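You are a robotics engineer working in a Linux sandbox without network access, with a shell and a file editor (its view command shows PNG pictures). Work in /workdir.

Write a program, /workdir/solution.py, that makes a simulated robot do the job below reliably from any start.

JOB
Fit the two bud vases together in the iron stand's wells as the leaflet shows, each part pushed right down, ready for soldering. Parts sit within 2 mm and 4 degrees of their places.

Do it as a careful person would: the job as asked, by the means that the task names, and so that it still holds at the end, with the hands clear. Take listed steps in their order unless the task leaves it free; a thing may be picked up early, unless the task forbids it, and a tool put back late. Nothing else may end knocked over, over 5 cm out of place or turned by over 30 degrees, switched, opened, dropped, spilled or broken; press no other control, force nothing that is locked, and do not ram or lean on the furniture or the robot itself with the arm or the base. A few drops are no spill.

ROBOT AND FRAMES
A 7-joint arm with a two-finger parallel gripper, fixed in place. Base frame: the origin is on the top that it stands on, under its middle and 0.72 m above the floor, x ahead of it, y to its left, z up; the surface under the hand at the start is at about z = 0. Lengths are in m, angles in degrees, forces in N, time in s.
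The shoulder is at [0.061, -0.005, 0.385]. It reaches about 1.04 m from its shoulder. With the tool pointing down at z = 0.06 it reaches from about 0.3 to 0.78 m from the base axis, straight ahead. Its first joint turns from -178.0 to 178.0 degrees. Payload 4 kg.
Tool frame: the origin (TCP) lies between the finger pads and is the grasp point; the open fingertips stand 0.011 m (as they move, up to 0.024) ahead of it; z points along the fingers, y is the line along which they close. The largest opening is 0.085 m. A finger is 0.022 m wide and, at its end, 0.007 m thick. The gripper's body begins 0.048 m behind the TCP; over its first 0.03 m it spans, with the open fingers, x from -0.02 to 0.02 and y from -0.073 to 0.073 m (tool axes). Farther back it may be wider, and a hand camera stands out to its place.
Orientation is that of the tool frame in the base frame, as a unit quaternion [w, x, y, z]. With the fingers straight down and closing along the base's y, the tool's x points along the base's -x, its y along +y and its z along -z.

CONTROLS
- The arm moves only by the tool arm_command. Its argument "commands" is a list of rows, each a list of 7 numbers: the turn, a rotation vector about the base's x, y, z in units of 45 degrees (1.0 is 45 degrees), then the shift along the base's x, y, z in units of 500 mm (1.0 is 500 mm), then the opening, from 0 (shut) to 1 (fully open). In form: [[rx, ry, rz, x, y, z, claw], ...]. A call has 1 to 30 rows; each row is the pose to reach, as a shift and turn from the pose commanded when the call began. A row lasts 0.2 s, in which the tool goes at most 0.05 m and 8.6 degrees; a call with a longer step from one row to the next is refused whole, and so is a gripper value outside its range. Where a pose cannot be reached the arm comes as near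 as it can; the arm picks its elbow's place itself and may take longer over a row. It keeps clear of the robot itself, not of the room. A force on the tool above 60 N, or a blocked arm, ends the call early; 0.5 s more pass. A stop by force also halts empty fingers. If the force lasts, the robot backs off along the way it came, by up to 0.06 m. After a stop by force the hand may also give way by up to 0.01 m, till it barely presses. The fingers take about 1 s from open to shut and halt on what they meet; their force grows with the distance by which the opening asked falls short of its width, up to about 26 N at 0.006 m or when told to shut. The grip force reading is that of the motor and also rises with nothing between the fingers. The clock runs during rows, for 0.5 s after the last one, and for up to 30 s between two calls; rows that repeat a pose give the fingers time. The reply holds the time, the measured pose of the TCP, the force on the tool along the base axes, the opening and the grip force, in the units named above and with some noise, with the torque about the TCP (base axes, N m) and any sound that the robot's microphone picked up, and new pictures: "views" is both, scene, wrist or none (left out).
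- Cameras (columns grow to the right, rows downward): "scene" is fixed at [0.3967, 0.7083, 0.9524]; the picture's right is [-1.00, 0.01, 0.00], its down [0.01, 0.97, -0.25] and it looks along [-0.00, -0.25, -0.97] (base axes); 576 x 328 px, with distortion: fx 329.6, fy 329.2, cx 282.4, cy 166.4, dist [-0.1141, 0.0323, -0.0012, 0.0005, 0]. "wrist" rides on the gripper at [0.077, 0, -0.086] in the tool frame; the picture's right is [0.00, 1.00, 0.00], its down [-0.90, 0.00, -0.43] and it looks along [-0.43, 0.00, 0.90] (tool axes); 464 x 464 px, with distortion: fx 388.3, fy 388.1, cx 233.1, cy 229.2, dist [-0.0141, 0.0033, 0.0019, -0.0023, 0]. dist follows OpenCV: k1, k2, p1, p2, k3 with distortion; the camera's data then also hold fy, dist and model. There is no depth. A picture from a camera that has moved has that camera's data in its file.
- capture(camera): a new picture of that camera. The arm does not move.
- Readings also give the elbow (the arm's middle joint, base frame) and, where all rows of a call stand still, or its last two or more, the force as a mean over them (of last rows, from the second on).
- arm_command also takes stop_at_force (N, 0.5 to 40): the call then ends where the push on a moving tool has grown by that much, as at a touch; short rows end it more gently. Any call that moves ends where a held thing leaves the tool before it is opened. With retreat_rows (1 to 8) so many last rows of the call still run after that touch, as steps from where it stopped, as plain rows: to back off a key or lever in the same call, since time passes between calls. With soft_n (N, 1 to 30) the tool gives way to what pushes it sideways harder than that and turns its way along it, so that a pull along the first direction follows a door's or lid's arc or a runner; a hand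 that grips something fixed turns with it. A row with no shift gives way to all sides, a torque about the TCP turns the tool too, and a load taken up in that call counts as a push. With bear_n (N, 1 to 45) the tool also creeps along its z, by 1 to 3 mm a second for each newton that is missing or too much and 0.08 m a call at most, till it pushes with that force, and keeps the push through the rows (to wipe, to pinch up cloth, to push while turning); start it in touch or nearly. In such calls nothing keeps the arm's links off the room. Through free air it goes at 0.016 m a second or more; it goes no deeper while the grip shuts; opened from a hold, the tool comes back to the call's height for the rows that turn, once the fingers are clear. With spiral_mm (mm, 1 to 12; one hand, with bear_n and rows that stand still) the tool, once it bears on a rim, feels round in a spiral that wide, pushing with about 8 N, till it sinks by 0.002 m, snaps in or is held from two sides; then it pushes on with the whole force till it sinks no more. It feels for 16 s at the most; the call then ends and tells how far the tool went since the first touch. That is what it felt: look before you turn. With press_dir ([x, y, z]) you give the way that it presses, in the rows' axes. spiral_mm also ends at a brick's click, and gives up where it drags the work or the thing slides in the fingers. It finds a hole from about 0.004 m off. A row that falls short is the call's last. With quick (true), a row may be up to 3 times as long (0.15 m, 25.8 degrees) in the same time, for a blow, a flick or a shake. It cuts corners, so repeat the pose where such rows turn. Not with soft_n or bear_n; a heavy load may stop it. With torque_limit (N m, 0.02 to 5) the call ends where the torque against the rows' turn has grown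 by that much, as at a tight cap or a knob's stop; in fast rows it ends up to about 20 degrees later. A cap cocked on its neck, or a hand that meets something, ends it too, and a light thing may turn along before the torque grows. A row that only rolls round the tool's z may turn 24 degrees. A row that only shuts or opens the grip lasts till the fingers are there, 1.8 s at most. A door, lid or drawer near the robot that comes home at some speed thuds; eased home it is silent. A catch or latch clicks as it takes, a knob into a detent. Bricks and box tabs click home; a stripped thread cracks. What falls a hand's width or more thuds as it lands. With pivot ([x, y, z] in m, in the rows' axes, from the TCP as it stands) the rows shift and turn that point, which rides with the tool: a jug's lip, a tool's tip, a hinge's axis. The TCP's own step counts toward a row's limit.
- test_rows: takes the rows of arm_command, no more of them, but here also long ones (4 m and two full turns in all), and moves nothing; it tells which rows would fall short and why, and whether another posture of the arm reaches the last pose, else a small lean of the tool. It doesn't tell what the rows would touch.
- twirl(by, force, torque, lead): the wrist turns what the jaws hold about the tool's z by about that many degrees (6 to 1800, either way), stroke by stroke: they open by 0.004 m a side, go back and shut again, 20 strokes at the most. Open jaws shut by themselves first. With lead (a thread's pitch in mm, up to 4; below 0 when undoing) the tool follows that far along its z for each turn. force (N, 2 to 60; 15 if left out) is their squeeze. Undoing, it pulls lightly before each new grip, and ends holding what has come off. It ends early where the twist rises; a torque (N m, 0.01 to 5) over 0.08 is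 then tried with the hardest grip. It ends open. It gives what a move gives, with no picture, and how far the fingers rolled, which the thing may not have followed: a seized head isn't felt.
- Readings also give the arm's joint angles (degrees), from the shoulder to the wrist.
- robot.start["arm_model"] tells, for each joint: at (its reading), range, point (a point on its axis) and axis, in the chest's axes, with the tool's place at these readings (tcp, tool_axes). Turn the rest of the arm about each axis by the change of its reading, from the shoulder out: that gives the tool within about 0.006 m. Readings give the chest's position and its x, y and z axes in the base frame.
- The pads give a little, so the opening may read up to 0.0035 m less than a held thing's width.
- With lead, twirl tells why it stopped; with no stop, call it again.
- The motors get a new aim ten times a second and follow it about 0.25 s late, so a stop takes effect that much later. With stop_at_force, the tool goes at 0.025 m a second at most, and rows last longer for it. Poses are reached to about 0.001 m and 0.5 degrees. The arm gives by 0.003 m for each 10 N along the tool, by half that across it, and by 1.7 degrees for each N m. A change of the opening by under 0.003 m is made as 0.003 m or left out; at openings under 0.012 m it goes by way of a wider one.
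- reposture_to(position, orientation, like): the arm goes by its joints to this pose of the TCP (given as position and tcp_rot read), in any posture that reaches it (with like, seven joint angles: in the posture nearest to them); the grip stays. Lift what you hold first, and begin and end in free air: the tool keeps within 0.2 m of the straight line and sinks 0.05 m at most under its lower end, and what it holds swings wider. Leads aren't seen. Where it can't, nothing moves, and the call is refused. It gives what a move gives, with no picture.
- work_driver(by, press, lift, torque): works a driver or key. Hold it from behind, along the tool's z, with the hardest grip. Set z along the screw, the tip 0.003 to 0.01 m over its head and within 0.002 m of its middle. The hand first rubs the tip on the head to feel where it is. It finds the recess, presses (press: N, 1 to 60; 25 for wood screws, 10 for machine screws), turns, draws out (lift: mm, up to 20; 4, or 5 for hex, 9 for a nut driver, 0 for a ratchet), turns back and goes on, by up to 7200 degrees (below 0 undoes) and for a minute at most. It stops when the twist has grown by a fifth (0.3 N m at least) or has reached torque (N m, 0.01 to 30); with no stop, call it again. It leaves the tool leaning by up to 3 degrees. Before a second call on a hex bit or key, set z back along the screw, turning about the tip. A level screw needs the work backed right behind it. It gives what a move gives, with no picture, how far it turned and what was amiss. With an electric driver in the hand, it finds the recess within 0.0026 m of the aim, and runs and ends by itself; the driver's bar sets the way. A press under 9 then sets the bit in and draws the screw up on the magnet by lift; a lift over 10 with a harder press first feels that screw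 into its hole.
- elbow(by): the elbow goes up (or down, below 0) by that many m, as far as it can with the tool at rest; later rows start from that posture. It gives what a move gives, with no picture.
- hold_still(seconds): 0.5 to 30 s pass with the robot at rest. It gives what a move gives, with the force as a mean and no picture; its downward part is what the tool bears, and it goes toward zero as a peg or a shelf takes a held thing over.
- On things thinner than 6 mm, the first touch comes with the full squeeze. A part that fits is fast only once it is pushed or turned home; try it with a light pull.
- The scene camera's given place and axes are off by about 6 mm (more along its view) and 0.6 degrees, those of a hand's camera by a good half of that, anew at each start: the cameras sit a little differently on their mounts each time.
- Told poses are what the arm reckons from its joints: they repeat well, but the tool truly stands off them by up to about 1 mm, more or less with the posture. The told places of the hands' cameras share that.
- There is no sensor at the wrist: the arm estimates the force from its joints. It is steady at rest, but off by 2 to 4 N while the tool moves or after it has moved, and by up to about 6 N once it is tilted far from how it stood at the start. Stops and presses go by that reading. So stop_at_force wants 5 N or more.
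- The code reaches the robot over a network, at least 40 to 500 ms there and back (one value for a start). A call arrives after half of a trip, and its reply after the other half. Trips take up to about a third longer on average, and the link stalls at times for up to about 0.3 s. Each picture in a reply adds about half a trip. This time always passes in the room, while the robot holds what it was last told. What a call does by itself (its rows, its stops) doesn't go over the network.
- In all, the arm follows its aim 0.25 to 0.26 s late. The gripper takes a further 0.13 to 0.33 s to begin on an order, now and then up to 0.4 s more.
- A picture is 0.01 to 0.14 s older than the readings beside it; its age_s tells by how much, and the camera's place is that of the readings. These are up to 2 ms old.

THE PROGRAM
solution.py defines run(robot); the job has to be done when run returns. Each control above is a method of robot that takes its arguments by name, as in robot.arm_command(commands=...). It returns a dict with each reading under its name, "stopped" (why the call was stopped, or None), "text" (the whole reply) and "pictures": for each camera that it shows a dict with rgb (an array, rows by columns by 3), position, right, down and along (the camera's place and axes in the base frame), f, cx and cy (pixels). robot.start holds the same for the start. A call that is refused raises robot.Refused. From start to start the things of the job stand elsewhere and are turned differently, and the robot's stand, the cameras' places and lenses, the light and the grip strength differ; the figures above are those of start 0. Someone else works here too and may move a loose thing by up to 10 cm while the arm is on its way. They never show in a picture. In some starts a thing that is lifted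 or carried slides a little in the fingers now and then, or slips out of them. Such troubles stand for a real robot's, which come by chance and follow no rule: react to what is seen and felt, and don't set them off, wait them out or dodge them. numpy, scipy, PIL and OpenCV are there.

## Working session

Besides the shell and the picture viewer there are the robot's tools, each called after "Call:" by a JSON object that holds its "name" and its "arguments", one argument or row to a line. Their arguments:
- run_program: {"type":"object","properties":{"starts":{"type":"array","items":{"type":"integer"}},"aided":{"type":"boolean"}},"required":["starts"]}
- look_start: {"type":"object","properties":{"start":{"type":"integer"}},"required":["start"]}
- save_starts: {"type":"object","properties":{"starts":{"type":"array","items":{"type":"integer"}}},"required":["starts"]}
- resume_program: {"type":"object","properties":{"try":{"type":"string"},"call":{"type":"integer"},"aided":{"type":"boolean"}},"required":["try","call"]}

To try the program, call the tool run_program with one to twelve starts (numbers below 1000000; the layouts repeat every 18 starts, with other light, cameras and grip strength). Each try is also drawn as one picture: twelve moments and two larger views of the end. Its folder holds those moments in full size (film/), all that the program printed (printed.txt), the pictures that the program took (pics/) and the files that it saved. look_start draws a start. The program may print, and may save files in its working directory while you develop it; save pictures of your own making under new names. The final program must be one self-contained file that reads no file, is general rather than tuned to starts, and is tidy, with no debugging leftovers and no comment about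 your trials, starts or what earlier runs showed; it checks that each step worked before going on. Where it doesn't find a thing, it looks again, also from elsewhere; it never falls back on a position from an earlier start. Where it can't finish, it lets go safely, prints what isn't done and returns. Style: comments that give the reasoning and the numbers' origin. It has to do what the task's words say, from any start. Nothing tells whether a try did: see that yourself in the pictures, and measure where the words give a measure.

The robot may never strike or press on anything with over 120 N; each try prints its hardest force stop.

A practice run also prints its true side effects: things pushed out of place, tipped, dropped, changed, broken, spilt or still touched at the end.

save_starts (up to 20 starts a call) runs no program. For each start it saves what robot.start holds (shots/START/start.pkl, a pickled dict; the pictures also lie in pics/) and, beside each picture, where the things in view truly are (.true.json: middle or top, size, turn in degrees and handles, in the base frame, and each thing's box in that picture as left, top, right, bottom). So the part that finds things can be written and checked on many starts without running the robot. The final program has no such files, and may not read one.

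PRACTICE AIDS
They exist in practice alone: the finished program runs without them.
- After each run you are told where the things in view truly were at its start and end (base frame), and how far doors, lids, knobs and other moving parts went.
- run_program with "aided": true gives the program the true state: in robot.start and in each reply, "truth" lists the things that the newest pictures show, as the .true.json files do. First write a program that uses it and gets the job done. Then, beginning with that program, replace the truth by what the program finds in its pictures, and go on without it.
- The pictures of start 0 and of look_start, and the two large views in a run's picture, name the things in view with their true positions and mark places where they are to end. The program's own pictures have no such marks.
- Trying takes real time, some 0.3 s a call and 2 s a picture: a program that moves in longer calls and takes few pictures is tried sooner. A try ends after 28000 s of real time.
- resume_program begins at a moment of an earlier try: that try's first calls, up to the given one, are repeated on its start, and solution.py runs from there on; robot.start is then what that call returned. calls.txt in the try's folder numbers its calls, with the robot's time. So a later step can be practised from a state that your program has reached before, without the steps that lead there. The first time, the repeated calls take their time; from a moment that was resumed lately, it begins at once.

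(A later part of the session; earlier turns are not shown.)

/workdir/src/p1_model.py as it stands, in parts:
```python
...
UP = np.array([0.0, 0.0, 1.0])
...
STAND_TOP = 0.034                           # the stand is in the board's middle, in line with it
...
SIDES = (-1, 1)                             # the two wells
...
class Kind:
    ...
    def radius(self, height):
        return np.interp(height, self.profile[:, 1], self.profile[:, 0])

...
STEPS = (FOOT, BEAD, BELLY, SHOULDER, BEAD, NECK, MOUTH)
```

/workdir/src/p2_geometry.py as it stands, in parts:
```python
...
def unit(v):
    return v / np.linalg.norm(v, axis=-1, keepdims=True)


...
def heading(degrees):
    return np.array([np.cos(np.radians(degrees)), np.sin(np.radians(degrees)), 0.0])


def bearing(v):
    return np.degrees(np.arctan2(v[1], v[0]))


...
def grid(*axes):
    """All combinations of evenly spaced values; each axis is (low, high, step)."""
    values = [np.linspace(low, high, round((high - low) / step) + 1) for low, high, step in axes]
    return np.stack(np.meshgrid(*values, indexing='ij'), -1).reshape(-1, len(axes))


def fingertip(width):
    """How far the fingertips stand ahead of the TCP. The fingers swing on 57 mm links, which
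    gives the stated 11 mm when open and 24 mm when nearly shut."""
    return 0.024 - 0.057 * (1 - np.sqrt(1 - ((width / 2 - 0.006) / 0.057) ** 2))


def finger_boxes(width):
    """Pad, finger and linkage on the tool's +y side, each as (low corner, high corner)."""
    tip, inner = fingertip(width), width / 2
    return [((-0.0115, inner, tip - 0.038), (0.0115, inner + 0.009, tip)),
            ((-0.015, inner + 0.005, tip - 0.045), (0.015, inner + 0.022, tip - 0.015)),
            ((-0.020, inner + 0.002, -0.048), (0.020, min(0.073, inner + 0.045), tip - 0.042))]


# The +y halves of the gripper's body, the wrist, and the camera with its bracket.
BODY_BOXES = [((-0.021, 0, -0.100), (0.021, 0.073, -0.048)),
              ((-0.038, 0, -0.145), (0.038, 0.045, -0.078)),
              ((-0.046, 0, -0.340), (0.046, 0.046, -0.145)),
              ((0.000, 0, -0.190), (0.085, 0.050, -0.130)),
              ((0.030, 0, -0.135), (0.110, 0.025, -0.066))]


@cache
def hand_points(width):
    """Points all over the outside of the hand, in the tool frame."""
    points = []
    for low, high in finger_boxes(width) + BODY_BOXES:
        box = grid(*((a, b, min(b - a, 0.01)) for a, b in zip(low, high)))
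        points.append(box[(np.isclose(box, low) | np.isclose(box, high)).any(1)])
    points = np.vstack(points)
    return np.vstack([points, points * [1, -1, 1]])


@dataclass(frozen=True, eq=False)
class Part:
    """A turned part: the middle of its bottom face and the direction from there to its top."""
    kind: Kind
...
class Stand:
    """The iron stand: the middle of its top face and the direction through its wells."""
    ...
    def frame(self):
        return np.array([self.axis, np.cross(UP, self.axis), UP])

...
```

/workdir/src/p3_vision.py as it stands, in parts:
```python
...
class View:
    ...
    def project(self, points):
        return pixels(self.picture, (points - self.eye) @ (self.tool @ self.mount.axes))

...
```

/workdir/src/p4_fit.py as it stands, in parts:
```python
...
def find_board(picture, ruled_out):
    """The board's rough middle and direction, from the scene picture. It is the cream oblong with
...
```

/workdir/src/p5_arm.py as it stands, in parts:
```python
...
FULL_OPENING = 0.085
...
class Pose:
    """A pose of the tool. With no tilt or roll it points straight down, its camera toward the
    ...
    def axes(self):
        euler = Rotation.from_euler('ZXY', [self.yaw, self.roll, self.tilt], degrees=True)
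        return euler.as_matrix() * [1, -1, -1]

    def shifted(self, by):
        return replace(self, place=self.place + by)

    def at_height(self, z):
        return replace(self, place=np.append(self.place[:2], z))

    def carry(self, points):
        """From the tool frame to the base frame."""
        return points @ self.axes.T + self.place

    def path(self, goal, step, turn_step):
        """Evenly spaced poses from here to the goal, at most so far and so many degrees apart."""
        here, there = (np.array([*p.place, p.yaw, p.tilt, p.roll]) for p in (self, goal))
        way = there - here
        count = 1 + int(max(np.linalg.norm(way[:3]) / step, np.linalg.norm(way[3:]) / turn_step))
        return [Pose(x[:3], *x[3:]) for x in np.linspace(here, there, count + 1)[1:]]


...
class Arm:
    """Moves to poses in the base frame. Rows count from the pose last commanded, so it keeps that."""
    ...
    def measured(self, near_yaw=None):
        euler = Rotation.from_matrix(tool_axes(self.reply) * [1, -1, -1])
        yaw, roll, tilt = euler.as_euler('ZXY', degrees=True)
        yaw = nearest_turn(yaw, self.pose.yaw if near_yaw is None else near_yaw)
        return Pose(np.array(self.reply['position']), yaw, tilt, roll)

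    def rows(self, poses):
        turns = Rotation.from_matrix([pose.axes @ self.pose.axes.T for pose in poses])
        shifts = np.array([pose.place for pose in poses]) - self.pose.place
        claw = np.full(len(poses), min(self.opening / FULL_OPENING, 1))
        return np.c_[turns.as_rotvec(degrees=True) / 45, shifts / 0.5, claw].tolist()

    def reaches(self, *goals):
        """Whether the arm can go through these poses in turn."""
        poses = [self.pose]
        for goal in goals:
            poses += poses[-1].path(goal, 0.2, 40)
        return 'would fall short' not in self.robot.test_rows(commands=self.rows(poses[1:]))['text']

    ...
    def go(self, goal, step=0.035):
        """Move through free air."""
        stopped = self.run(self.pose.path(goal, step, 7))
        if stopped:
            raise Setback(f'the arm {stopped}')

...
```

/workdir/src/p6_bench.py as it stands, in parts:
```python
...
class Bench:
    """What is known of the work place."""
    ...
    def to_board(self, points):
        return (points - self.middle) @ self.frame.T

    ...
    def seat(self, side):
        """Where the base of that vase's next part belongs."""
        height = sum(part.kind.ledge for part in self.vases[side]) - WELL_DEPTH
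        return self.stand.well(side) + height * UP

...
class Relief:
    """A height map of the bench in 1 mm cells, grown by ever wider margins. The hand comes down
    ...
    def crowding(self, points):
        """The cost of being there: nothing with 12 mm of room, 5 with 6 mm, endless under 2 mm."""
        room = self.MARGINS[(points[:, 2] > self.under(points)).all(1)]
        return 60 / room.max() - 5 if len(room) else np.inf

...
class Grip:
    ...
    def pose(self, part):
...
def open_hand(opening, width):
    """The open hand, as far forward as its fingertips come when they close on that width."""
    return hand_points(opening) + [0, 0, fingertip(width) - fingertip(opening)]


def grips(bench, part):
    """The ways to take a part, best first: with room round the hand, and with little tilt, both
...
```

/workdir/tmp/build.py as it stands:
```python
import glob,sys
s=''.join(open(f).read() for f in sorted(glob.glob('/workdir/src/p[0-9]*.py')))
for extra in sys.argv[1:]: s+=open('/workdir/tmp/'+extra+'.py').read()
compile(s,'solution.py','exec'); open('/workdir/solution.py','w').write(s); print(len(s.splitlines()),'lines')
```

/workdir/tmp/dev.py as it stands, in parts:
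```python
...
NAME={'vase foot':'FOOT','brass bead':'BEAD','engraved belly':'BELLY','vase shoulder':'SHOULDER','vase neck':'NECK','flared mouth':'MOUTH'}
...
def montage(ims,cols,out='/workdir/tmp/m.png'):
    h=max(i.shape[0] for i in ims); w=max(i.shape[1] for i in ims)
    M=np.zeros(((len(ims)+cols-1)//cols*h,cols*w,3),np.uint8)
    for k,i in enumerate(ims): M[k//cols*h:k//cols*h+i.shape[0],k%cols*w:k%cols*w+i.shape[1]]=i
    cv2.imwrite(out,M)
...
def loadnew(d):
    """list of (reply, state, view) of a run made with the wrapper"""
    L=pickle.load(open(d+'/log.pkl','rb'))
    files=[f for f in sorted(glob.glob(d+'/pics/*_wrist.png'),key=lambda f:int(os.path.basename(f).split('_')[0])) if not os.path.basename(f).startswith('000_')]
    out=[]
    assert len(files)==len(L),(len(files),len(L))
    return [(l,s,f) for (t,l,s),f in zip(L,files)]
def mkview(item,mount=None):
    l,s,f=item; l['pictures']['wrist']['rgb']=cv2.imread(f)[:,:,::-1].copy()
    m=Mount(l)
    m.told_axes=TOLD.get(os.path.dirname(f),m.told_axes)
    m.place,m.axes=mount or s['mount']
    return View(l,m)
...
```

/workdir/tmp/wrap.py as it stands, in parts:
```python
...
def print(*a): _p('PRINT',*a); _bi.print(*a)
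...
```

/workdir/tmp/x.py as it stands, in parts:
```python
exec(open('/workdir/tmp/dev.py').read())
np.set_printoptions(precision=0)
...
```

```bash
cd /workdir && cat runs/010_start5/dbg.txt | grep -v confirm | head -150
```

```text
  25.0 #13 calibrate [558.5  85.6  34. ] 90.10 [0.76, 0.73, 0.85, 0.71, 0.72, 0.78] [[0.56, 0.085, 0.023]]
  34.6 #19 stock True 7s mou 0.80 [225  75  26] | mou 0.74 [-73 110  26] | bea 0.69 [115   5  17] | bea 0.66 [-112   24   17] | bea 0.65 [28 67 17] | foo 0.62 [156 101  36] | bea 0.61 [78 78 17] | bel 0.59 [-254   98   54] | sho 0.59 [-127  -52   36] | sho 0.58 [158 -91  36] | foo 0.51 [-157  101   36] | bel 0.51 [213  -4  55] | nec 0.66 [-235    5   34] | nec 0.66 [ 60 -67  34]
  34.6 #20 == foot [156. 101.  36.] lean 0 h 39 yaw 0 tilt 0 open 31 crowd 2.5
  45.9 #23 == foot [156. 101.  36.] lean 0 h 39 yaw 0 tilt 0 open 31 crowd 2.5
  55.6 #31   width 0.0129 31.8
  56.4 #32   held [ 0.   0.1 15.8] lean 0.0 like 0.60 err [-2.1  0.6  0. ] tilt 0 z 12.0 F [0.6, 0.1, 1.5]
  63.4 #37   held [ 0.4  0.  15.2] lean 0.6 like 0.67 err [-0.1  1.3  0.6] tilt 0 z 112.9 F [0.2, 0.4, -2.6]
  63.4 #37   aim -1 [0. 0. 0.] seat z 28.0 yaw 90 tilt 0.3 roll -0.1
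  69.0 #40   held [ 0.2  0.  15.5] lean 0.2 like 0.60 err [-0.3  1.3  0.4] tilt 0 z 48.5 F [0.3, -0.6, 0.3]
  73.8 #42   touch True base z 28.6 [0.5, -0.3, 1.3]
  76.9 #45   held [ 0.5  0.  15. ] lean 0.5 like 0.54 err [0.1 1.  0.9] tilt 0 z 29.1 F [0.7, -0.6, 1.0]
  83.3 #50   done foot -1 est off [ 0.  -0.3] like 0.57 ('true off', array([ 1.5, -0.6]), 'z', 0.028, 'tilt', 0) [ 1.5 -0.6]
  83.3 #51 == foot [-157.  101.   36.] lean 0 h 39 yaw 0 tilt 0 open 31 crowd 2.5
  87.7 #54 == foot [-157.  101.   36.] lean 0 h 39 yaw 0 tilt 0 open 31 crowd 2.5
  97.4 #62   width 0.0129 32.3
  98.2 #63   held [-0.2  0.  15.7] lean 0.0 like 0.58 err [-2.1  0.6  0. ] tilt 0 z 12.0 F [-1.0, 1.0, 2.0]
 104.9 #68   held [ 0.   0.1 15.3] lean 0.2 like 0.73 err [-1.1 -1.1  0.3] tilt 0 z 112.4 F [0.7, -0.7, -0.4]
 104.9 #68   aim 1 [0. 0. 0.] seat z 28.0 yaw -90 tilt 0.1 roll 0.1
 110.5 #71   held [ 0.2  0.1 15. ] lean 0.5 like 0.69 err [-0.7 -1.6  0.2] tilt 0 z 49.4 F [0.0, -0.3, 0.5]
 115.2 #73   touch True base z 28.5 [-0.6, 0.8, 2.2]
 118.3 #76   held [ 0.2  0.1 14.8] lean 0.3 like 0.56 err [-0.5 -1.5  0.6] tilt 0 z 28.7 F [-0.2, 0.9, 2.1]
 124.8 #81   done foot 1 est off [ 0.  -0.1] like 0.70 ('true off', array([ 1.6, -0.6]), 'z', 0.028, 'tilt', 0) [ 1.5 -0.6]
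 124.8 #82 == bead [28. 67. 17.] lean 0 h 5 yaw 0 tilt 0 open 39 crowd 10.0
 129.1 #85 == bead [28. 67. 17.] lean 0 h 5 yaw 0 tilt 0 open 39 crowd 10.0
 138.9 #93   width 0.0264 31.8
 139.7 #94   held [ 0.1  0.  20.3] lean 0.0 like 0.72 err [-1.8  0.2  0. ] tilt 0 z 12.0 F [-0.4, -1.9, 2.1]
 146.4 #99   held [ 0.3  0.  20. ] lean 0.9 like 0.76 err [0.4 1.2 0.3] tilt 0 z 135.5 F [0.6, -0.1, -0.8]
 146.4 #99   aim -1 [0. 0. 0.] seat z 55.7 yaw 90 tilt 0.0 roll -0.1
 151.3 #102   held [ 0.3  0.  19.9] lean 0.1 like 0.74 err [-0.2  0.9  0.9] tilt 1 z 89.9 F [0.2, 0.3, 0.7]
 157.5 #104   touch True base z 57.1 [0.2, -0.6, 1.9]
 160.6 #107   held [ 0.1  0.  20.3] lean 0.9 like 0.69 err [0.3 1.  0.6] tilt 0 z 56.7 F [0.3, -0.8, 1.8]
 166.8 #112   done bead -1 est off [ 0.1 -0.2] like 0.65 ('true off', array([ 1.5, -0.6]), 'z', 0.056, 'tilt', 0) [ 1.5 -0.6]
 166.8 #113 == bead [78. 78. 17.] lean 0 h 5 yaw 0 tilt 0 open 46 crowd 2.5
 171.1 #116 == bead [78. 78. 17.] lean 0 h 5 yaw 0 tilt 0 open 46 crowd 2.5
 181.2 #124   width 0.0264 32.3
 182.1 #125   held [-0.   0.1 20.2] lean 0.0 like 0.72 err [-1.9  0.2  0. ] tilt 0 z 12.0 F [-0.1, -1.3, 1.4]
 188.6 #130   held [-0.2  0.1 20.3] lean 1.0 like 0.86 err [-1.3 -0.7 -0.3] tilt 0 z 134.9 F [0.7, -0.4, -0.3]
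 188.6 #130   aim 1 [0. 0. 0.] seat z 55.7 yaw -90 tilt 0.1 roll -0.1
 193.3 #133   held [-0.2  0.1 20.4] lean 0.3 like 0.80 err [-0.6 -1.1 -0.4] tilt 0 z 89.7 F [0.7, -0.2, 0.6]
 199.6 #135   touch True base z 56.2 [0.4, 0.4, 3.1]
 202.7 #138   held [-0.1  0.1 20.1] lean 0.9 like 0.67 err [-1.5 -1.3  0.2] tilt 0 z 56.4 F [0.4, 0.0, 2.8]
 209.2 #143   done bead 1 est off [ 0.1 -0.3] like 0.68 ('true off', array([ 1.6, -1.6]), 'z', 0.056, 'tilt', 0) [ 1.5 -0.6]
 209.2 #144 == belly [213.  -4.  55.] lean 0 h 71 yaw 0 tilt 0 open 72 crowd 2.5
 213.6 #147 == belly [213.  -4.  55.] lean 0 h 71 yaw 0 tilt 0 open 72 crowd 2.5
 223.4 #155   width 0.0531 31.3
 224.1 #156   held [-0.3  0.1  7.6] lean 0.0 like 0.64 err [-2.3  0.   0. ] tilt 0 z 12.0 F [0.6, -1.0, 2.3]
 230.9 #161   held [0.1 0.  7. ] lean 0.5 like 0.67 err [-0.2  0.4  0.2] tilt 0 z 135.3 F [-1.1, 0.4, 0.3]
 230.9 #161   aim -1 [0. 0. 0.] seat z 65.7 yaw 90 tilt -0.2 roll -0.0
 237.3 #164   held [0.2 0.1 7. ] lean 0.6 like 0.68 err [-0.1  1.3  0.7] tilt 0 z 89.9 F [0.8, 0.1, 0.2]
 242.9 #166   touch True base z 66.6 [-1.3, 0.2, 2.6]
 246.0 #169   held [0.2 0.1 7. ] lean 0.5 like 0.69 err [0.4 0.5 0.5] tilt 0 z 66.6 F [-1.3, 0.0, 2.3]
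 252.8 #173   done belly -1 est off [ 0.3 -0.2] like 0.54 ('true off', array([ 1.5, -0.6]), 'z', 0.066, 'tilt', 0) [ 1.5 -0.6]
 252.8 #174 == belly [-254.   98.   54.] lean 0 h 71 yaw -50 tilt 0 open 72 crowd 2.5
 259.4 #178 == belly [-253.   98.   54.] lean 0 h 71 yaw 0 tilt 0 open 72 crowd 2.5
 272.0 #187   width 0.0535 31.7
 272.8 #188   held [-0.2  0.1  7.1] lean 0.0 like 0.62 err [-1.7  0.7  0. ] tilt 0 z 12.0 F [0.2, 1.1, 2.1]
 280.8 #194   held [-0.1  0.1  6.9] lean 0.4 like 0.72 err [-1.  -1.1  0.3] tilt 0 z 135.4 F [-0.1, 1.0, -0.5]
 280.8 #194   aim 1 [0. 0. 0.] seat z 65.7 yaw -90 tilt 0.3 roll -0.3
 286.4 #197   held [-0.   0.1  6.8] lean 0.4 like 0.75 err [-1.1 -1.   0.9] tilt 0 z 90.0 F [-0.3, 0.3, 1.1]
 292.4 #199   touch True base z 66.0 [0.4, 0.0, 1.8]
 295.5 #202   held [-0.1  0.1  6.6] lean 0.2 like 0.70 err [-0.9 -1.1  0.1] tilt 0 z 66.1 F [0.5, 0.8, 0.3]
 302.7 #206   done belly 1 est off [ 0.1 -0.2] like 0.67 ('true off', array([ 1.6, -1.6]), 'z', 0.066, 'tilt', 0) [ 1.5 -0.6]
 302.7 #207 == shoulder [-127.  -52.   36.] lean 0 h 40 yaw 10 tilt 0 open 31 crowd 2.5
 308.6 #211 == shoulder [-125.  -52.   36.] lean 0 h 40 yaw 10 tilt 0 open 31 crowd 2.5
 318.5 #219   width 0.0129 31.6
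 319.3 #220   held [ 0.1  0.  15.3] lean 0.0 like 0.60 err [-1.8  0.6  0. ] tilt 0 z 12.0 F [-0.1, -0.6, 1.5]
 326.4 #225   held [ 1.3 -0.  13.5] lean 1.1 like 0.63 err [0.9 1.  1. ] tilt 0 z 212.5 F [-0.8, -1.1, -1.3]
 326.4 #225   aim -1 [0. 0. 0.] seat z 143.7 yaw 90 tilt 0.1 roll 0.0
 331.5 #228   held [ 1.2 -0.  13.6] lean 0.4 like 0.60 err [0.7 0.4 1.5] tilt 1 z 165.7 F [0.1, -1.0, 1.4]
 336.1 #230   touch True base z 145.5 [0.2, 0.7, 1.2]
 339.2 #233   held [ 1.2  0.1 13.9] lean 0.5 like 0.59 err [0.  1.1 1.1] tilt 0 z 145.3 F [1.1, 0.9, -0.3]
 344.9 #237   done shoulder -1 est off [ 0.1 -0.4] like 0.49 ('true off', array([ 1.5, -0.6]), 'z', 0.144, 'tilt', 0) [ 1.5 -0.6]
 344.9 #238 == shoulder [158. -91.  36.] lean 0 h 40 yaw -70 tilt 0 open 31 crowd 2.5
 353.2 #243 == shoulder [158. -91.  36.] lean 0 h 40 yaw 70 tilt 0 open 31 crowd 2.5
 367.4 #252   width 0.0129 31.9
 368.1 #253   held [-0.4 -0.1 16.2] lean 0.0 like 0.64 err [-1.2  1.6  0. ] tilt 0 z 12.0 F [0.7, 0.1, 2.0]
 377.9 #259   held [ 0.5  0.1 14.7] lean 0.8 like 0.64 err [-0.5 -1.3  1. ] tilt 0 z 212.4 F [0.1, 1.5, -0.2]
 377.9 #259   aim 1 [0. 0. 0.] seat z 143.7 yaw -90 tilt 0.4 roll 0.1
 382.9 #262   held [ 0.6  0.1 14.7] lean 0.2 like 0.64 err [-0.3 -0.6  1.3] tilt 1 z 165.4 F [0.6, 0.8, 1.8]
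 387.6 #264   touch True base z 145.2 [1.8, -0.3, 1.6]
 390.8 #267   held [ 0.9 -0.  14.4] lean 1.0 like 0.63 err [-0.1 -0.7  0.9] tilt 0 z 145.4 F [2.6, -0.6, 2.2]
 396.7 #271   done shoulder 1 est off [-0.  -0.1] like 0.73 ('true off', array([ 1.6, -0.6]), 'z', 0.144, 'tilt', 0) [ 1.5 -0.6]
 396.7 #272 == bead [-112.   24.   17.] lean 0 h 5 yaw -60 tilt 10 open 46 crowd 2.5
 400.7 #276 == bead [-111.   24.   17.] lean 0 h 5 yaw -60 tilt 10 open 46 crowd 2.5
 411.0 #284   width 0.0261 32.1
 411.8 #285   held [ 0.1  0.1 22.5] lean 0.0 like 0.66 err [-2.3 -1.   0. ] tilt 0 z 12.0 F [-0.1, -1.1, 0.8]
 421.5 #291   held [ 1.4  0.  20.7] lean 0.6 like 0.76 err [0.9 0.5 1. ] tilt 0 z 253.1 F [0.7, 0.7, -0.4]
 421.5 #291   aim -1 [0. 0. 0.] seat z 172.7 yaw 90 tilt 10.1 roll -0.3
 426.3 #294   held [ 0.9  0.  21.2] lean 0.4 like 0.72 err [0.2 0.4 1. ] tilt 1 z 206.1 F [1.5, -0.3, 1.2]
 432.3 #296   touch True base z 174.3 [1.7, 0.7, 1.9]
 435.4 #299   held [ 0.8  0.1 21.2] lean 0.8 like 0.68 err [-0.   1.1  1.2] tilt 1 z 174.4 F [1.2, 0.8, 1.6]
 441.2 #303   done bead -1 est off [ 0.  -0.6] like 0.43 ('true off', array([ 1.5, -0.6]), 'z', 0.173, 'tilt', 0) [ 1.5 -0.6]
 441.2 #304 == bead [115.   5.  17.] lean 0 h 5 yaw 70 tilt 10 open 46 crowd 2.5
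 445.0 #308 == bead [114.   5.  17.] lean 0 h 5 yaw 70 tilt 10 open 46 crowd 2.5
 455.1 #316   width 0.0264 32.1
 455.9 #317   held [-0.   0.1 22.1] lean 0.0 like 0.69 err [-0.8  1.1  0. ] tilt 0 z 12.0 F [0.8, 0.2, 1.9]
 465.8 #323   held [-0.2  0.1 22.2] lean 0.8 like 0.81 err [-1.9 -0.8 -0.4] tilt 0 z 251.8 F [0.3, 1.1, -1.2]
 465.8 #323   aim 1 [0. 0. 0.] seat z 172.7 yaw -90 tilt 10.1 roll 0.1
 470.4 #326   held [ 0.1  0.1 21.9] lean 0.2 like 0.83 err [-0.6 -0.8 -0.2] tilt 1 z 206.9 F [0.3, 0.4, 1.2]
 476.6 #328   touch True base z 173.5 [-0.6, 0.2, 2.4]
 479.7 #331   held [-0.5  0.1 22.1] lean 1.3 like 0.71 err [-1.9 -0.6 -0.2] tilt 0 z 173.1 F [-0.5, 0.6, 1.1]
 485.7 #335   done bead 1 est off [ 0.3 -0.1] like 0.59 ('true off', array([ 1.6, -1.6]), 'z', 0.173, 'tilt', 0) [ 1.5 -0.6]
 485.7 #336   unreachable [490.5 146.2  52.4] 130 10
 485.7 #337   unreachable [490.  147.5  53.3] 120 20
 485.7 #338   unreachable [490.  147.5  53.3] 120 20
 485.7 #339   unreachable [489.3 148.7  53.4] 120 30
 485.7 #340 == neck [ 60. -67.  34.] lean 0 h 35 yaw -60 tilt -40 open 33 crowd 10.0
 489.8 #344   unreachable [490.2 147.6  53.3] 120 20
 489.8 #345   unreachable [490.2 147.6  53.3] 120 20
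 489.8 #346   unreachable [489.5 148.8  53.4] 120 30
 489.8 #347 == neck [ 60. -67.  34.] lean 0 h 35 yaw -60 tilt -40 open 33 crowd 10.0
 502.3 #356   width 0.0201 31.6
 503.1 #357   held [-0.2  0.1  7. ] lean 0.0 like 0.65 err [-1.3 -1.4  0. ] tilt 0 z 12.0 F [0.8, 0.9, 3.5]
 513.2 #363   held [0.1 0.  6.8] lean 0.6 like 0.79 err [-1.1  0.1  0.3] tilt 0 z 251.4 F [0.5, -0.3, -0.3]
 513.2 #363   aim -1 [ 0. -0.  0.] seat z 182.7 yaw 90 tilt -39.7 roll -0.0
 518.2 #366   held [0.4 0.  6.4] lean 0.4 like 0.76 err [-1.1  0.5  0.6] tilt 1 z 207.6 F [0.7, -0.6, 1.6]
 523.1 #368   touch True base z 183.7 [0.1, -0.2, 1.6]
 526.3 #371   held [0.5 0.1 6.2] lean 0.4 like 0.73 err [-0.7 -0.1  0.8] tilt 1 z 183.9 F [0.6, -0.9, 0.1]
 532.9 #375   done neck -1 est off [ 0.2 -0.3] like 0.52 ('true off', array([ 1.5, -0.6]), 'z', 0.183, 'tilt', 0) [ 1.5 -0.6]
 532.9 #376 == neck [-235.    5.   34.] lean 0 h 35 yaw -50 tilt 0 open 40 crowd 2.5
 540.9 #381 == neck [-235.    5.   34.] lean 0 h 35 yaw -50 tilt 0 open 40 crowd 2.5
 550.8 #389   width 0.0205 32.0
 551.6 #390   held [-0.3 -0.1  4.1] lean 0.0 like 0.64 err [-1.6 -0.3  0. ] tilt 0 z 12.0 F [0.8, -1.1, 1.7]
 552.6 #392   unreachable [558.3 130.3 221.8] -90 0
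 552.6 #393   unreachable [558.3 130.3 221.8] -90 0
 552.6 #394   unreachable [558.2 130.3 221.8] -100 0
 552.6 #395   unreachable [558.3 130.3 221.8] -80 0
 552.6 #396   unreachable [558.2 130.3 221.8] -100 0
 552.6 #397   unreachable [558.3 130.3 221.8] -80 0
 552.6 #398   unreachable [558.2 130.3 221.8] -110 0
 552.6 #399   unreachable [558.4 130.3 221.8] -70 0
 552.6 #400   unreachable [558.2 130.3 221.8] -110 0
 552.6 #401   unreachable [558.4 130.3 221.8] -70 0
 552.6 #402   unreachable [558.1 130.4 221.8] -120 0
 552.6 #403   unreachable [558.4 130.3 221.8] -60 0
 552.6 #404   unreachable [558.1 130.4 221.8] -120 0
 552.6 #405   unreachable [558.4 130.3 221.8] -60 0
 552.6 #406   unreachable [558.1 130.4 221.8] -130 0
 552.6 #407   unreachable [558.5 130.3 221.8] -50 0
 552.6 #408   unreachable [558.1 130.4 221.8] -130 0
 552.6 #409   unreachable [558.5 130.3 221.8] -50 0
 552.6 #410   unreachable [558.6 130.3 221.8] -40 0
 552.6 #411   unreachable [558.6 130.3 221.8] -40 0
 561.4 #415   held [ 0.3 -0.1  3.4] lean 0.2 like 0.70 err [-0.9  0.2  1. ] tilt 1 z 252.1 F [0.7, -2.9, -0.3]
 561.4 #415   aim 1 [0. 0. 0.] seat z 182.7 yaw -30 tilt 0.1 roll -0.1
 566.3 #418   held [ 0.5 -0.   3.2] lean 0.4 like 0.71 err [-0.4  0.   1. ] tilt 0 z 207.1 F [0.2, 0.0, 2.2]
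 571.2 #420   touch True base z 183.9 [1.1, 0.0, 2.3]
 574.3 #423   held [0.4 0.  3.3] lean 0.6 like 0.69 err [-0.6 -0.6  0.7] tilt 0 z 183.8 F [0.2, 0.4, 1.0]
 579.5 #426   ! short [ -0.9  -0.2 -33.1] time_s: 579.5 position: [0.5575, 0.1304, 0.2646] tcp_rot: [0.002, 0.953, -0.301, -0.003] force: [0.3, -0.7, 0.9] wrist_torque: [0.09, 0.14, -0.04] width: 0.0851 grasp_force: 0.1 joint angles: [49.8, 8
 580.2 #427   done neck 1 est off [-0.1  0.1] like 0.67 ('true off', array([ 0.6, -0.6]), 'z', 0.183, 'tilt', 0) [ 1.5 -0.6]
```

```bash
cd /workdir && python3 - <<'E'
import pickle,numpy as np
np.set_printoptions(suppress=True,linewidth=200,precision=3)
for d in ('010_start2','010_start0','010_start5'):
    L=pickle.load(open(f'runs/{d}/log.pkl','rb'))
    print(d)
    for t,l,s in L[::9]: print('  ',l['time_s'],l['position'],l['joint angles'],l['elbow'])
s=pickle.load(open('shots/0/start.pkl','rb'))
print(s['arm_model']); print(s.keys())
E
```

```text
010_start2
   7.8 [0.5457, 0.1061, 0.3304] [4.0, 29.9, -13.1, 81.6, 6.8, 69.4, -12.9] [0.2682, 0.0091, 0.7499]
   49.0 [0.4096, 0.194, 0.1491] [29.6, 34.8, 1.2, 114.8, -1.7, 30.2, -106.9] [0.2721, 0.114, 0.73]
   99.9 [0.6121, 0.2793, 0.1118] [17.9, 61.2, -19.9, 64.9, 21.0, 57.5, -39.0] [0.4119, 0.107, 0.59]
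   148.9 [0.5781, 0.1588, 0.0374] [6.3, 60.7, -18.7, 85.7, 27.2, 37.9, -38.1] [0.4239, 0.0352, 0.593]
   195.8 [0.5294, 0.2464, 0.0371] [8.7, 63.8, -33.2, 87.8, 46.0, 42.7, 7.9] [0.4329, 0.0509, 0.574]
   253.4 [0.5099, 0.0559, 0.2136] [-24.0, 43.6, -50.8, 99.6, 40.1, 57.1, 47.6] [0.319, -0.1241, 0.693]
   308.2 [0.51, 0.1795, 0.1682] [17.0, 40.3, -7.1, 96.8, 6.7, 43.4, -117.1] [0.321, 0.074, 0.706]
   364.8 [0.5099, 0.0883, 0.1999] [-23.6, 48.5, -57.2, 100.1, 46.8, 57.9, 38.7] [0.3418, -0.133, 0.6671]
   417.1 [0.5094, 0.18, 0.2618] [15.0, 32.2, -10.5, 91.2, 6.8, 57.0, -117.5] [0.2771, 0.0531, 0.7409]
   470.0 [0.4869, -0.091, 0.1334] [-31.8, 44.0, -29.5, 107.4, 34.0, 37.4, -18.3] [0.3031, -0.1582, 0.69]
   518.4 [0.5151, 0.0176, 0.098] [-17.6, 50.8, -22.6, 98.6, 14.5, 39.3, -69.6] [0.3669, -0.104, 0.6531]
   570.9 [0.5549, 0.3519, 0.0507] [21.4, 67.7, -30.3, 68.5, 35.9, 52.8, -57.4] [0.4238, 0.136, 0.547]
   620.4 [0.5841, -0.0894, 0.0499] [-25.2, 60.6, -26.9, 87.5, 36.9, 41.1, -18.5] [0.3881, -0.1611, 0.5939]
   677.3 [0.5097, 0.215, 0.3247] [13.6, 31.2, -18.9, 81.5, 9.9, 69.3, -123.4] [0.272, 0.0451, 0.7461]
010_start0
   6.1 [0.3695, 0.4903, 0.3304] [60.5, 40.2, 6.1, 62.1, -4.1, 77.8, -10.1] [0.1989, 0.2341, 0.706]
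   73.0 [0.1992, 0.6117, 0.3001] [70.8, 50.1, -16.6, 50.1, 12.7, 81.2, 31.5] [0.171, 0.302, 0.656]
   128.8 [0.367, 0.4238, 0.103] [42.0, 52.3, -20.1, 90.0, 24.0, 41.8, 62.0] [0.3101, 0.2181, 0.6439]
   190.2 [0.3037, 0.4886, 0.0826] [73.8, 55.0, 18.2, 85.8, -22.0, 42.7, -91.7] [0.1619, 0.3308, 0.624]
   251.4 [0.3667, 0.4243, 0.1353] [37.7, 50.7, -28.1, 89.0, 29.4, 47.6, 58.1] [0.3199, 0.1931, 0.6541]
   309.2 [0.4451, 0.247, 0.187] [36.5, 35.3, 5.7, 102.1, -4.7, 42.6, -33.3] [0.2589, 0.1411, 0.7279]
   367.6 [0.1272, 0.5651, 0.135] [73.7, 53.1, -17.7, 78.4, 18.2, 51.3, -1.3] [0.1602, 0.3199, 0.6392]
   432.4 [0.3273, 0.3375, 0.068] [39.6, 49.5, -17.5, 109.7, 32.1, 25.4, 34.3] [0.309, 0.199, 0.66]
   487.2 [0.3682, 0.4235, 0.2198] [34.2, 43.9, -33.1, 85.3, 25.2, 58.0, 61.8] [0.3031, 0.1579, 0.6901]
   550.9 [0.3024, 0.4894, 0.1996] [70.4, 43.7, 11.5, 81.8, -9.0, 55.6, -101.8] [0.1629, 0.2731, 0.688]
   615.3 [0.3675, 0.4239, 0.2527] [35.6, 41.4, -32.7, 82.6, 23.9, 63.0, 62.6] [0.2881, 0.1549, 0.7031]
   658.8 [0.3403, 0.4704, 0.3003] [45.0, 40.0, -26.8, 72.9, 17.9, 71.2, 42.9] [0.254, 0.1848, 0.709]
   708.5 [0.6137, 0.3096, 0.2999] [28.9, 50.4, -0.5, 47.6, 0.3, 82.2, -14.2] [0.346, 0.152, 0.653]
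   753.9 [0.3402, 0.4698, 0.3003] [56.0, 37.4, -5.4, 73.2, 3.3, 69.8, 53.7] [0.2069, 0.2091, 0.7191]
   794.5 [0.1991, 0.6118, 0.3006] [81.5, 49.0, 11.7, 50.7, -9.1, 81.1, 42.6] [0.1129, 0.3143, 0.6598]
   841.0 [0.3631, 0.4835, 0.3006] [81.7, 46.5, 50.7, 69.0, -35.1, 79.6, 10.8] [0.1118, 0.3041, 0.671]
   889.0 [0.3392, 0.6465, 0.2986] [67.6, 71.1, 56.9, 1.7, -56.5, 107.3, -9.7] [0.22, 0.367, 0.5158]
010_start5
   7.5 [0.6057, 0.0778, 0.33] [8.6, 36.1, 1.3, 69.6, -0.9, 74.3, -7.3] [0.3061, 0.0321, 0.725]
   45.9 [0.6592, 0.2413, 0.149] [20.2, 60.1, -4.2, 55.9, 4.1, 64.3, -23.9] [0.404, 0.1201, 0.595]
   90.7 [0.6596, -0.071, 0.1109] [-9.3, 57.6, -4.8, 70.0, 5.0, 52.7, 4.0] [0.4089, -0.063, 0.6109]
   136.2 [0.6251, 0.1134, 0.0374] [9.2, 61.8, -3.9, 77.4, 5.3, 40.9, -15.1] [0.4271, 0.054, 0.584]
   182.1 [0.6362, 0.1633, 0.0372] [14.0, 64.0, -3.5, 71.4, 4.5, 44.8, -18.4] [0.4281, 0.0862, 0.5699]
   230.9 [0.5587, 0.0065, 0.2133] [-17.9, 41.2, -30.0, 90.8, 23.1, 54.4, 70.4] [0.3201, -0.09, 0.703]
   286.4 [0.5584, 0.131, 0.1678] [23.6, 43.7, 15.3, 90.1, -14.6, 48.9, -92.4] [0.33, 0.112, 0.6881]
   339.2 [0.5589, 0.0385, 0.1991] [-14.7, 42.7, -30.3, 91.4, 24.1, 52.4, 66.2] [0.3321, -0.0781, 0.6961]
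   396.7 [0.5582, 0.1306, 0.2617] [19.2, 35.2, 7.8, 85.0, -5.3, 60.1, -100.1] [0.291, 0.0751, 0.7282]
   445.0 [0.5629, 0.2001, 0.1332] [5.6, 52.8, -28.6, 84.7, 29.6, 50.2, 26.2] [0.392, 0.026, 0.6419]
   495.5 [0.4892, 0.1497, 0.0977] [63.0, 58.0, 29.0, 104.3, 25.5, 34.6, -126.8] [0.2281, 0.316, 0.605]
   548.1 [0.5639, -0.1493, 0.0511] [20.7, 83.3, 78.9, 91.4, 96.5, -78.9, -160.4] [0.4549, 0.1381, 0.4282]
   595.6 [0.6688, 0.0117, 0.05] [31.3, 89.2, 86.2, 70.6, 91.8, -86.7, -140.4] [0.4251, 0.2088, 0.384]
   649.7 [0.5279, 0.1482, 0.325] [58.0, 65.1, 105.1, 85.8, 114.7, -105.3, -175.1] [0.2751, 0.3191, 0.5569]
{'at': [12.43, 34.59, -26.27, 88.76, 16.66, 60.57, 136.99], 'range': [[-175.0, 175.0], [-126.0, 126.0], [-175.0, 175.0], [2.0, 145.0], [-175.0, 175.0], [-117.0, 117.0], [-175.0, 175.0]], 'point': [[0.06, 0.0, -0.1283], [0.0612, -0.0052, 0.0], [0.1792, 0.0142, 0.1732], [0.2923, 0.045, 0.348], [0.4217, 0.1738, 0.2473], [0.4891, 0.2368, 0.1952], [0.4889, 0.2372, 0.0278]], 'axis': [[0.0, 0.0, 1.0], [-0.2152, 0.9766, 0.0], [-0.5544, -0.1222, -0.8232], [-0.5488, 0.7973, 0.2513], [-0.6375, -0.5936, 0.4911], [-0.6808, 0.7325, 0.0016], [0.0008, -0.0014, 1.0]], 'slides': [False, False, False, False, False, False, False], 'tcp': [0.4887, 0.2374, -0.1143], 'tool_axes': [[-1.0, 0.0019, 0.0008], [0.0019, 1.0, 0.0014], [-0.0008, 0.0014, -1.0]]}
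dict_keys(['stopped', 'text', 'time_s', 'position', 'tcp_rot', 'force', 'wrist_torque', 'width', 'grasp_force', 'joint angles', 'elbow', 'chest position', 'chest axes', 'pictures', 'arm_model'])
```

```bash
cd /workdir && cp -r src old/src_010 && python3 - <<'E'
import re
s=open('src/p2_geometry.py').read()
a=s.index('def finger_boxes(width):'); b=s.index('@dataclass(frozen=True, eq=False)\nclass Part:')
new='''def finger_boxes(width):
    """The pad, finger, knuckle and links on the tool's +y side, each as (low corner, high corner)."""
    tip, inner = fingertip(width), width / 2
    outer = min(0.074, 0.060 + width / 6)
    return [((-0.011, inner, tip - 0.038), (0.011, inner + 0.0075, tip)),
            ((-0.008, inner + 0.005, tip - 0.045), (0.008, inner + 0.014, tip - 0.012)),
            ((-0.014, inner + 0.002, tip - 0.060), (0.014, inner + 0.016, tip - 0.037)),
            ((-0.014, inner + 0.002, tip - 0.060), (0.014, inner + 0.032, tip - 0.044)),
            ((-0.020, 0, -0.100), (0.020, outer, tip - 0.055))]


# The +y halves of the gripper's housing, the wrist, and the camera with its bracket.
BODY_BOXES = [((-0.038, 0, -0.145), (0.038, 0.045, -0.078)),
              ((-0.046, 0, -0.340), (0.046, 0.046, -0.145)),
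              ((0.000, 0, -0.190), (0.085, 0.050, -0.130)),
              ((0.030, 0, -0.135), (0.110, 0.025, -0.066))]


@cache
def hand_points(width):
    """Points all over the outside of the hand, in the tool frame."""
    points = []
    for low, high in finger_boxes(width) + BODY_BOXES:
        box = grid(*((a, b, min(b - a, 0.01)) for a, b in zip(low, high)))
        points.append(box[(np.isclose(box, low) | np.isclose(box, high)).any(1)])
    points = np.vstack(points)
    return np.vstack([points, points * [1, -1, 1]])


'''
open('src/p2_geometry.py','w').write(s[:a]+new+s[b:])
E
cat > tmp/v1.py <<'E'
exec(open('/workdir/tmp/dev.py').read())
L=loadnew('/workdir/runs/010_start2')
ims=[]; seen=[]
for it in L:
    w=it[0]['width']
    if any(abs(w-x)<.006 for x in seen): continue
    if it[0]['position'][2]>.2 and w>.08 and not seen: pass
    seen.append(w); v=mkview(it)
    im=cv2.resize((255*(v.picture['rgb'][:,:,::-1]/255.)**.5).astype(np.uint8),None,fx=1.4,fy=1.4)
    for lo,hi in finger_boxes(w):
        C=np.array(list(product(*zip(lo,hi))))
        for i in range(8):
            for j in range(i):
                if (C[i]!=C[j]).sum()==1:
                    P=np.linspace(C[i],C[j],30); Pc=(P-v.mount.place)@v.mount.axes; P=P[Pc[:,2]>.02]
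                    for p in v.project(P@v.tool.T+v.tcp)*1.4: cv2.circle(im,(int(p[0]),int(p[1])),0,(0,255,0),-1)
    cv2.putText(im,'%.0f'%(w*1e3),(5,220),0,.8,(0,0,255),2); ims.append(im[180:])
montage(ims[:6],2)
E
python3 tmp/v1.py
```

```text
(no output)
```

View /workdir/tmp/m.png

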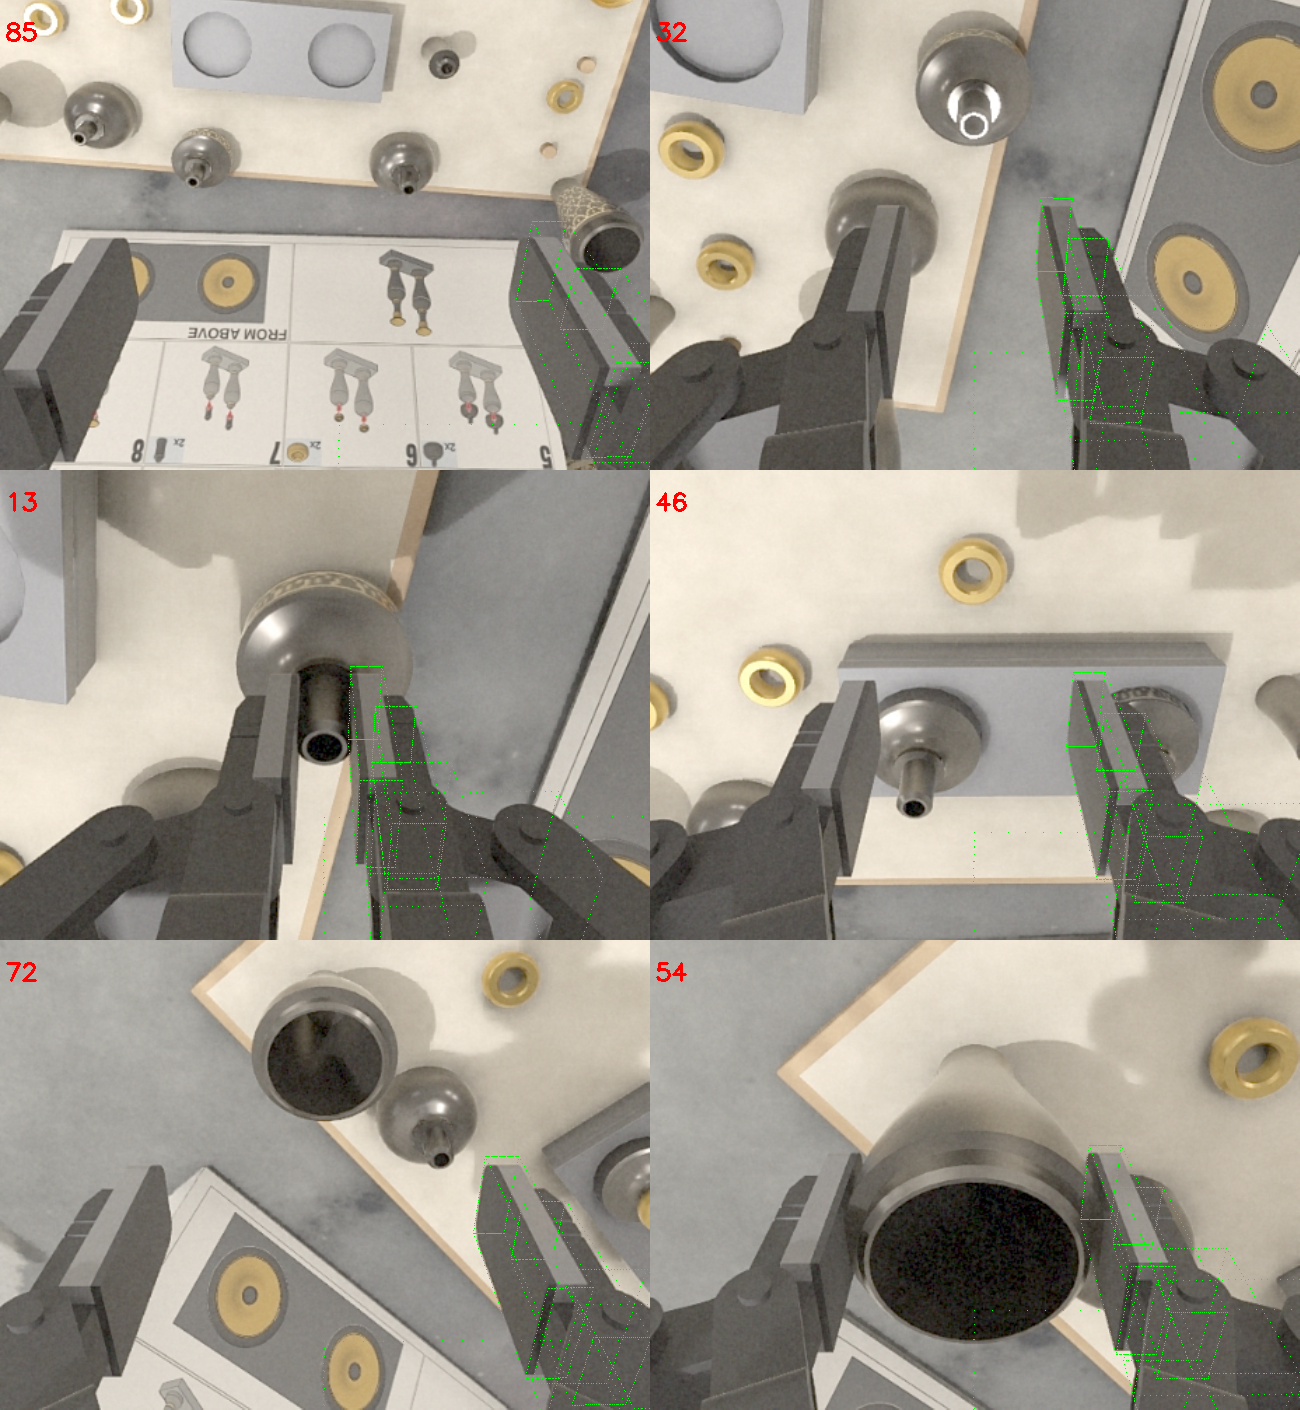

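```bash
cd /workdir && cat > tmp/u5.py <<'E'
exec(open('/workdir/tmp/dev.py').read())
def layout(s):
    T=[]
    for c in ('scene','wrist'):
        for t in json.load(open(f'/workdir/shots/{s}/pics/000_{c}.true.json'))['things']:
            if not any(t['name']==u['name'] and t['centre']==u['centre'] for u in T): T.append(t)
    st=[t for t in T if 'stand' in t['name']]
    start=pickle.load(open(f'/workdir/shots/{s}/start.pkl','rb'))
    mid,d=find_board(start['pictures']['scene'],[])
    a=round(bearing(d)/45)*45
    if st: mid=np.array(st[0]['centre'])
    b=Bench(Stand(np.append(mid[:2],STAND_TOP),heading(a)))
    b.loose=[Part(globals()[NAME[t['name']]],np.r_[t['centre'][:2],t['foot_top_z'][0]],UP) for t in T if t['name'] in NAME]
    return b,bool(st)
if __name__=='__main__':
  for s in range(int(sys.argv[1]),int(sys.argv[2])):
    b,st=layout(s); print('start',s,st,len(b.loose),b.middle,b.outward)
    for kind in STEPS:
        for side in SIDES:
            parts=sorted([p for p in b.loose if p.kind is kind],key=lambda p:np.linalg.norm(p.middle-b.middle))
            for p in parts:
                g=grips(b,p)
                if not g: print('   NONE',kind.name,b.to_board(p.middle)*1e3); continue
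                g=g[0]; c=Relief(b).crowding(g.pose(p).carry(open_hand(g.opening,2*kind.radius(g.height))))
                if g.tilt or c>6: print('   ',kind.name,np.round(b.to_board(p.middle)*1e3),'yaw',g.yaw-b.outward,'tilt',g.tilt,'open %.0f'%(g.opening*1e3),'crowd',c)
                b.loose.remove(p); break
            b.vases[side].append(Part(kind,b.seat(side),UP))
E
python3 -c "
import json;print(json.load(open('/workdir/shots/0/pics/000_scene.true.json')).keys())"
(python3 tmp/u5.py 0 9 > tmp/a.txt & python3 tmp/u5.py 9 18 > tmp/b.txt; wait); cat tmp/a.txt tmp/b.txt
```

```text
dict_keys(['time_s', 'things'])
start 0 False 14 [0.336 0.456 0.   ] 45.0
start 1 False 14 [0.336 0.456 0.   ] 45.0
start 2 True 14 [0.51  0.135 0.   ] 0.0
    neck [-117.    5.   34.] yaw -60.0 tilt 10 open 40 crowd 2.5
start 3 True 14 [0.336 0.456 0.   ] 45.0
    neck [  47. -102.   34.] yaw -90.0 tilt 0 open 33 crowd 10.0
start 4 False 14 [0.324 0.456 0.   ] 45.0
    bead [ 44. -58.  17.] yaw 10.0 tilt -10 open 46 crowd 5.0
start 5 True 14 [0.56  0.085 0.   ] 0.0
    bead [-112.   24.   17.] yaw -50.0 tilt 10 open 46 crowd 2.5
    bead [115.   5.  17.] yaw 50.0 tilt 10 open 46 crowd 2.5
    neck [ 60. -67.  34.] yaw 120.0 tilt 20 open 40 crowd 10.0
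start 6 False 14 [0.372 0.426 0.   ] 45.0
start 7 False 14 [0.342 0.45  0.   ] 45.0
start 8 True 14 [0.301 0.421 0.   ] 45.0
    bead [-114.  -11.   17.] yaw -70.0 tilt 10 open 46 crowd 2.5
    neck [-63. -60.  34.] yaw -120.0 tilt 20 open 33 crowd 25.0
start 9 False 14 [0.504 0.138 0.   ] 0.0
start 10 False 14 [0.51  0.132 0.   ] 0.0
start 11 True 14 [0.336 0.456 0.   ] 45.0
    shoulder [ 30. -84.  36.] yaw 60.0 tilt -10 open 31 crowd 2.5
start 12 True 14 [0.336 0.456 0.   ] 45.0
start 13 True 14 [0.51  0.135 0.   ] 0.0
    mouth [-36. -81.  26.] yaw -60.0 tilt -20 open 62 crowd 2.5
start 14 False 14 [0.336 0.438 0.   ] 45.0
    neck [ 83. -66.  34.] yaw 130.0 tilt 10 open 40 crowd 2.5
start 15 True 14 [0.336 0.456 0.   ] 45.0
start 16 False 14 [0.324 0.462 0.   ] 45.0
    shoulder [-57. -80.  36.] yaw 60.0 tilt -10 open 31 crowd 2.5
start 17 True 14 [0.56  0.085 0.   ] 0.0
    bead [ 253. -108.   17.] yaw -30.0 tilt 0 open 46 crowd 10.0
    neck [-117.    1.   34.] yaw -60.0 tilt 10 open 40 crowd 2.5
```

```bash
cd /workdir && python3 - <<'E'
s=open('src/p5_arm.py').read()
old=s[s.index("    def rows(self, poses):"):s.index("    def reaches(self")]
new='''    def rows(self, poses):
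        """The rows for a path. Its turns count on past 180 degrees, so that they keep their way."""
        turns = [np.zeros(3)]
        for pose in poses:
            short = Rotation.from_matrix(pose.axes @ self.pose.axes.T).as_rotvec(degrees=True)
            ways = short, short - 360 * unit(short + 1e-12)
            turns.append(min(ways, key=lambda way: np.linalg.norm(way - turns[-1])))
        shifts = np.array([pose.place for pose in poses]) - self.pose.place
        claw = np.full(len(poses), min(self.opening / FULL_OPENING, 1))
        return np.c_[np.array(turns[1:]) / 45, shifts / 0.5, claw].tolist()

'''
open('src/p5_arm.py','w').write(s.replace(old,new))
E
cat > tmp/x1.py <<'E'

def run(robot):
    import builtins
    print=builtins.print
    arm=Arm(robot)
    def J(tag): print(tag,arm.reply['position'],arm.reply['joint angles'],arm.reply['elbow'],'t',arm.reply['time_s'],'meas',round(arm.measured().yaw),round(arm.measured().tilt),flush=True)
    arm.go(arm.pose.at_height(.33)); J('up')
    arm.go(Pose(np.array([.558,.1306,.33]),-90)); arm.go(arm.pose.at_height(.26)); J('a')
    def test(*goals,wrap=False):
        poses=[arm.pose]
        for g in goals: poses+=poses[-1].path(g,.2,40)
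        R=np.array(arm.rows(poses[1:]))
        if wrap: R[:,:3]=Rotation.from_rotvec(R[:,:3]*45,degrees=True).as_rotvec(degrees=True)/45
        print('TEST',g.place,g.yaw,g.tilt,wrap,len(R),robot.test_rows(commands=R.tolist())['text'],flush=True)
    for yaw,tilt in ((120,20),(130,10),(160,10),(170,10),(-150,10),(-170,10)):
        g=Pose(np.array([.49,.1475,.053]),yaw,tilt)
        for w in (True,False): test(g.shifted(.1*UP),g,wrap=w)
    arm.go(arm.pose.at_height(.33))
    arm.go(Pose(np.array([.49,.1475,.33]),-60,-40)); J('tilt')
    arm.go(Pose(np.array([.56,.1,.26]),-60,-50)); J('tilt')
    arm.go(Pose(np.array([.56,.05,.26]),90,-50)); J('turn')
    arm.go(Pose(np.array([.56,.05,.35]),90,0)); J('untilt')
    arm.go(Pose(np.array([.56,.05,.40]),0,0)); J('high')
    az=bearing(arm.pose.place)
    q=np.roll(Rotation.from_matrix(arm.pose.axes).as_quat(),1)
    try:
        r=robot.reposture_to(position=arm.pose.place.tolist(),orientation=q.tolist(),like=[az,30,0,80,0,70,-az])
        print(r['text']); arm.reply=r; J('repostured')
    except robot.Refused as e: print('refused',e)
    arm.go(arm.pose.shifted(-.05*UP)); J('after')
    # falling short
    arm.go(Pose(np.array([.9,.05,.35]),0,0)); J('far'); print(arm.reply['text'],arm.reply['stopped'])
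    arm.run([arm.pose]); J('far again'); print(arm.reply['text'])
    arm.pose=arm.measured(); arm.go(Pose(np.array([.56,.05,.35]),0,0)); J('back')
E
python3 tmp/build.py x1
```

```text
1415 lines
```

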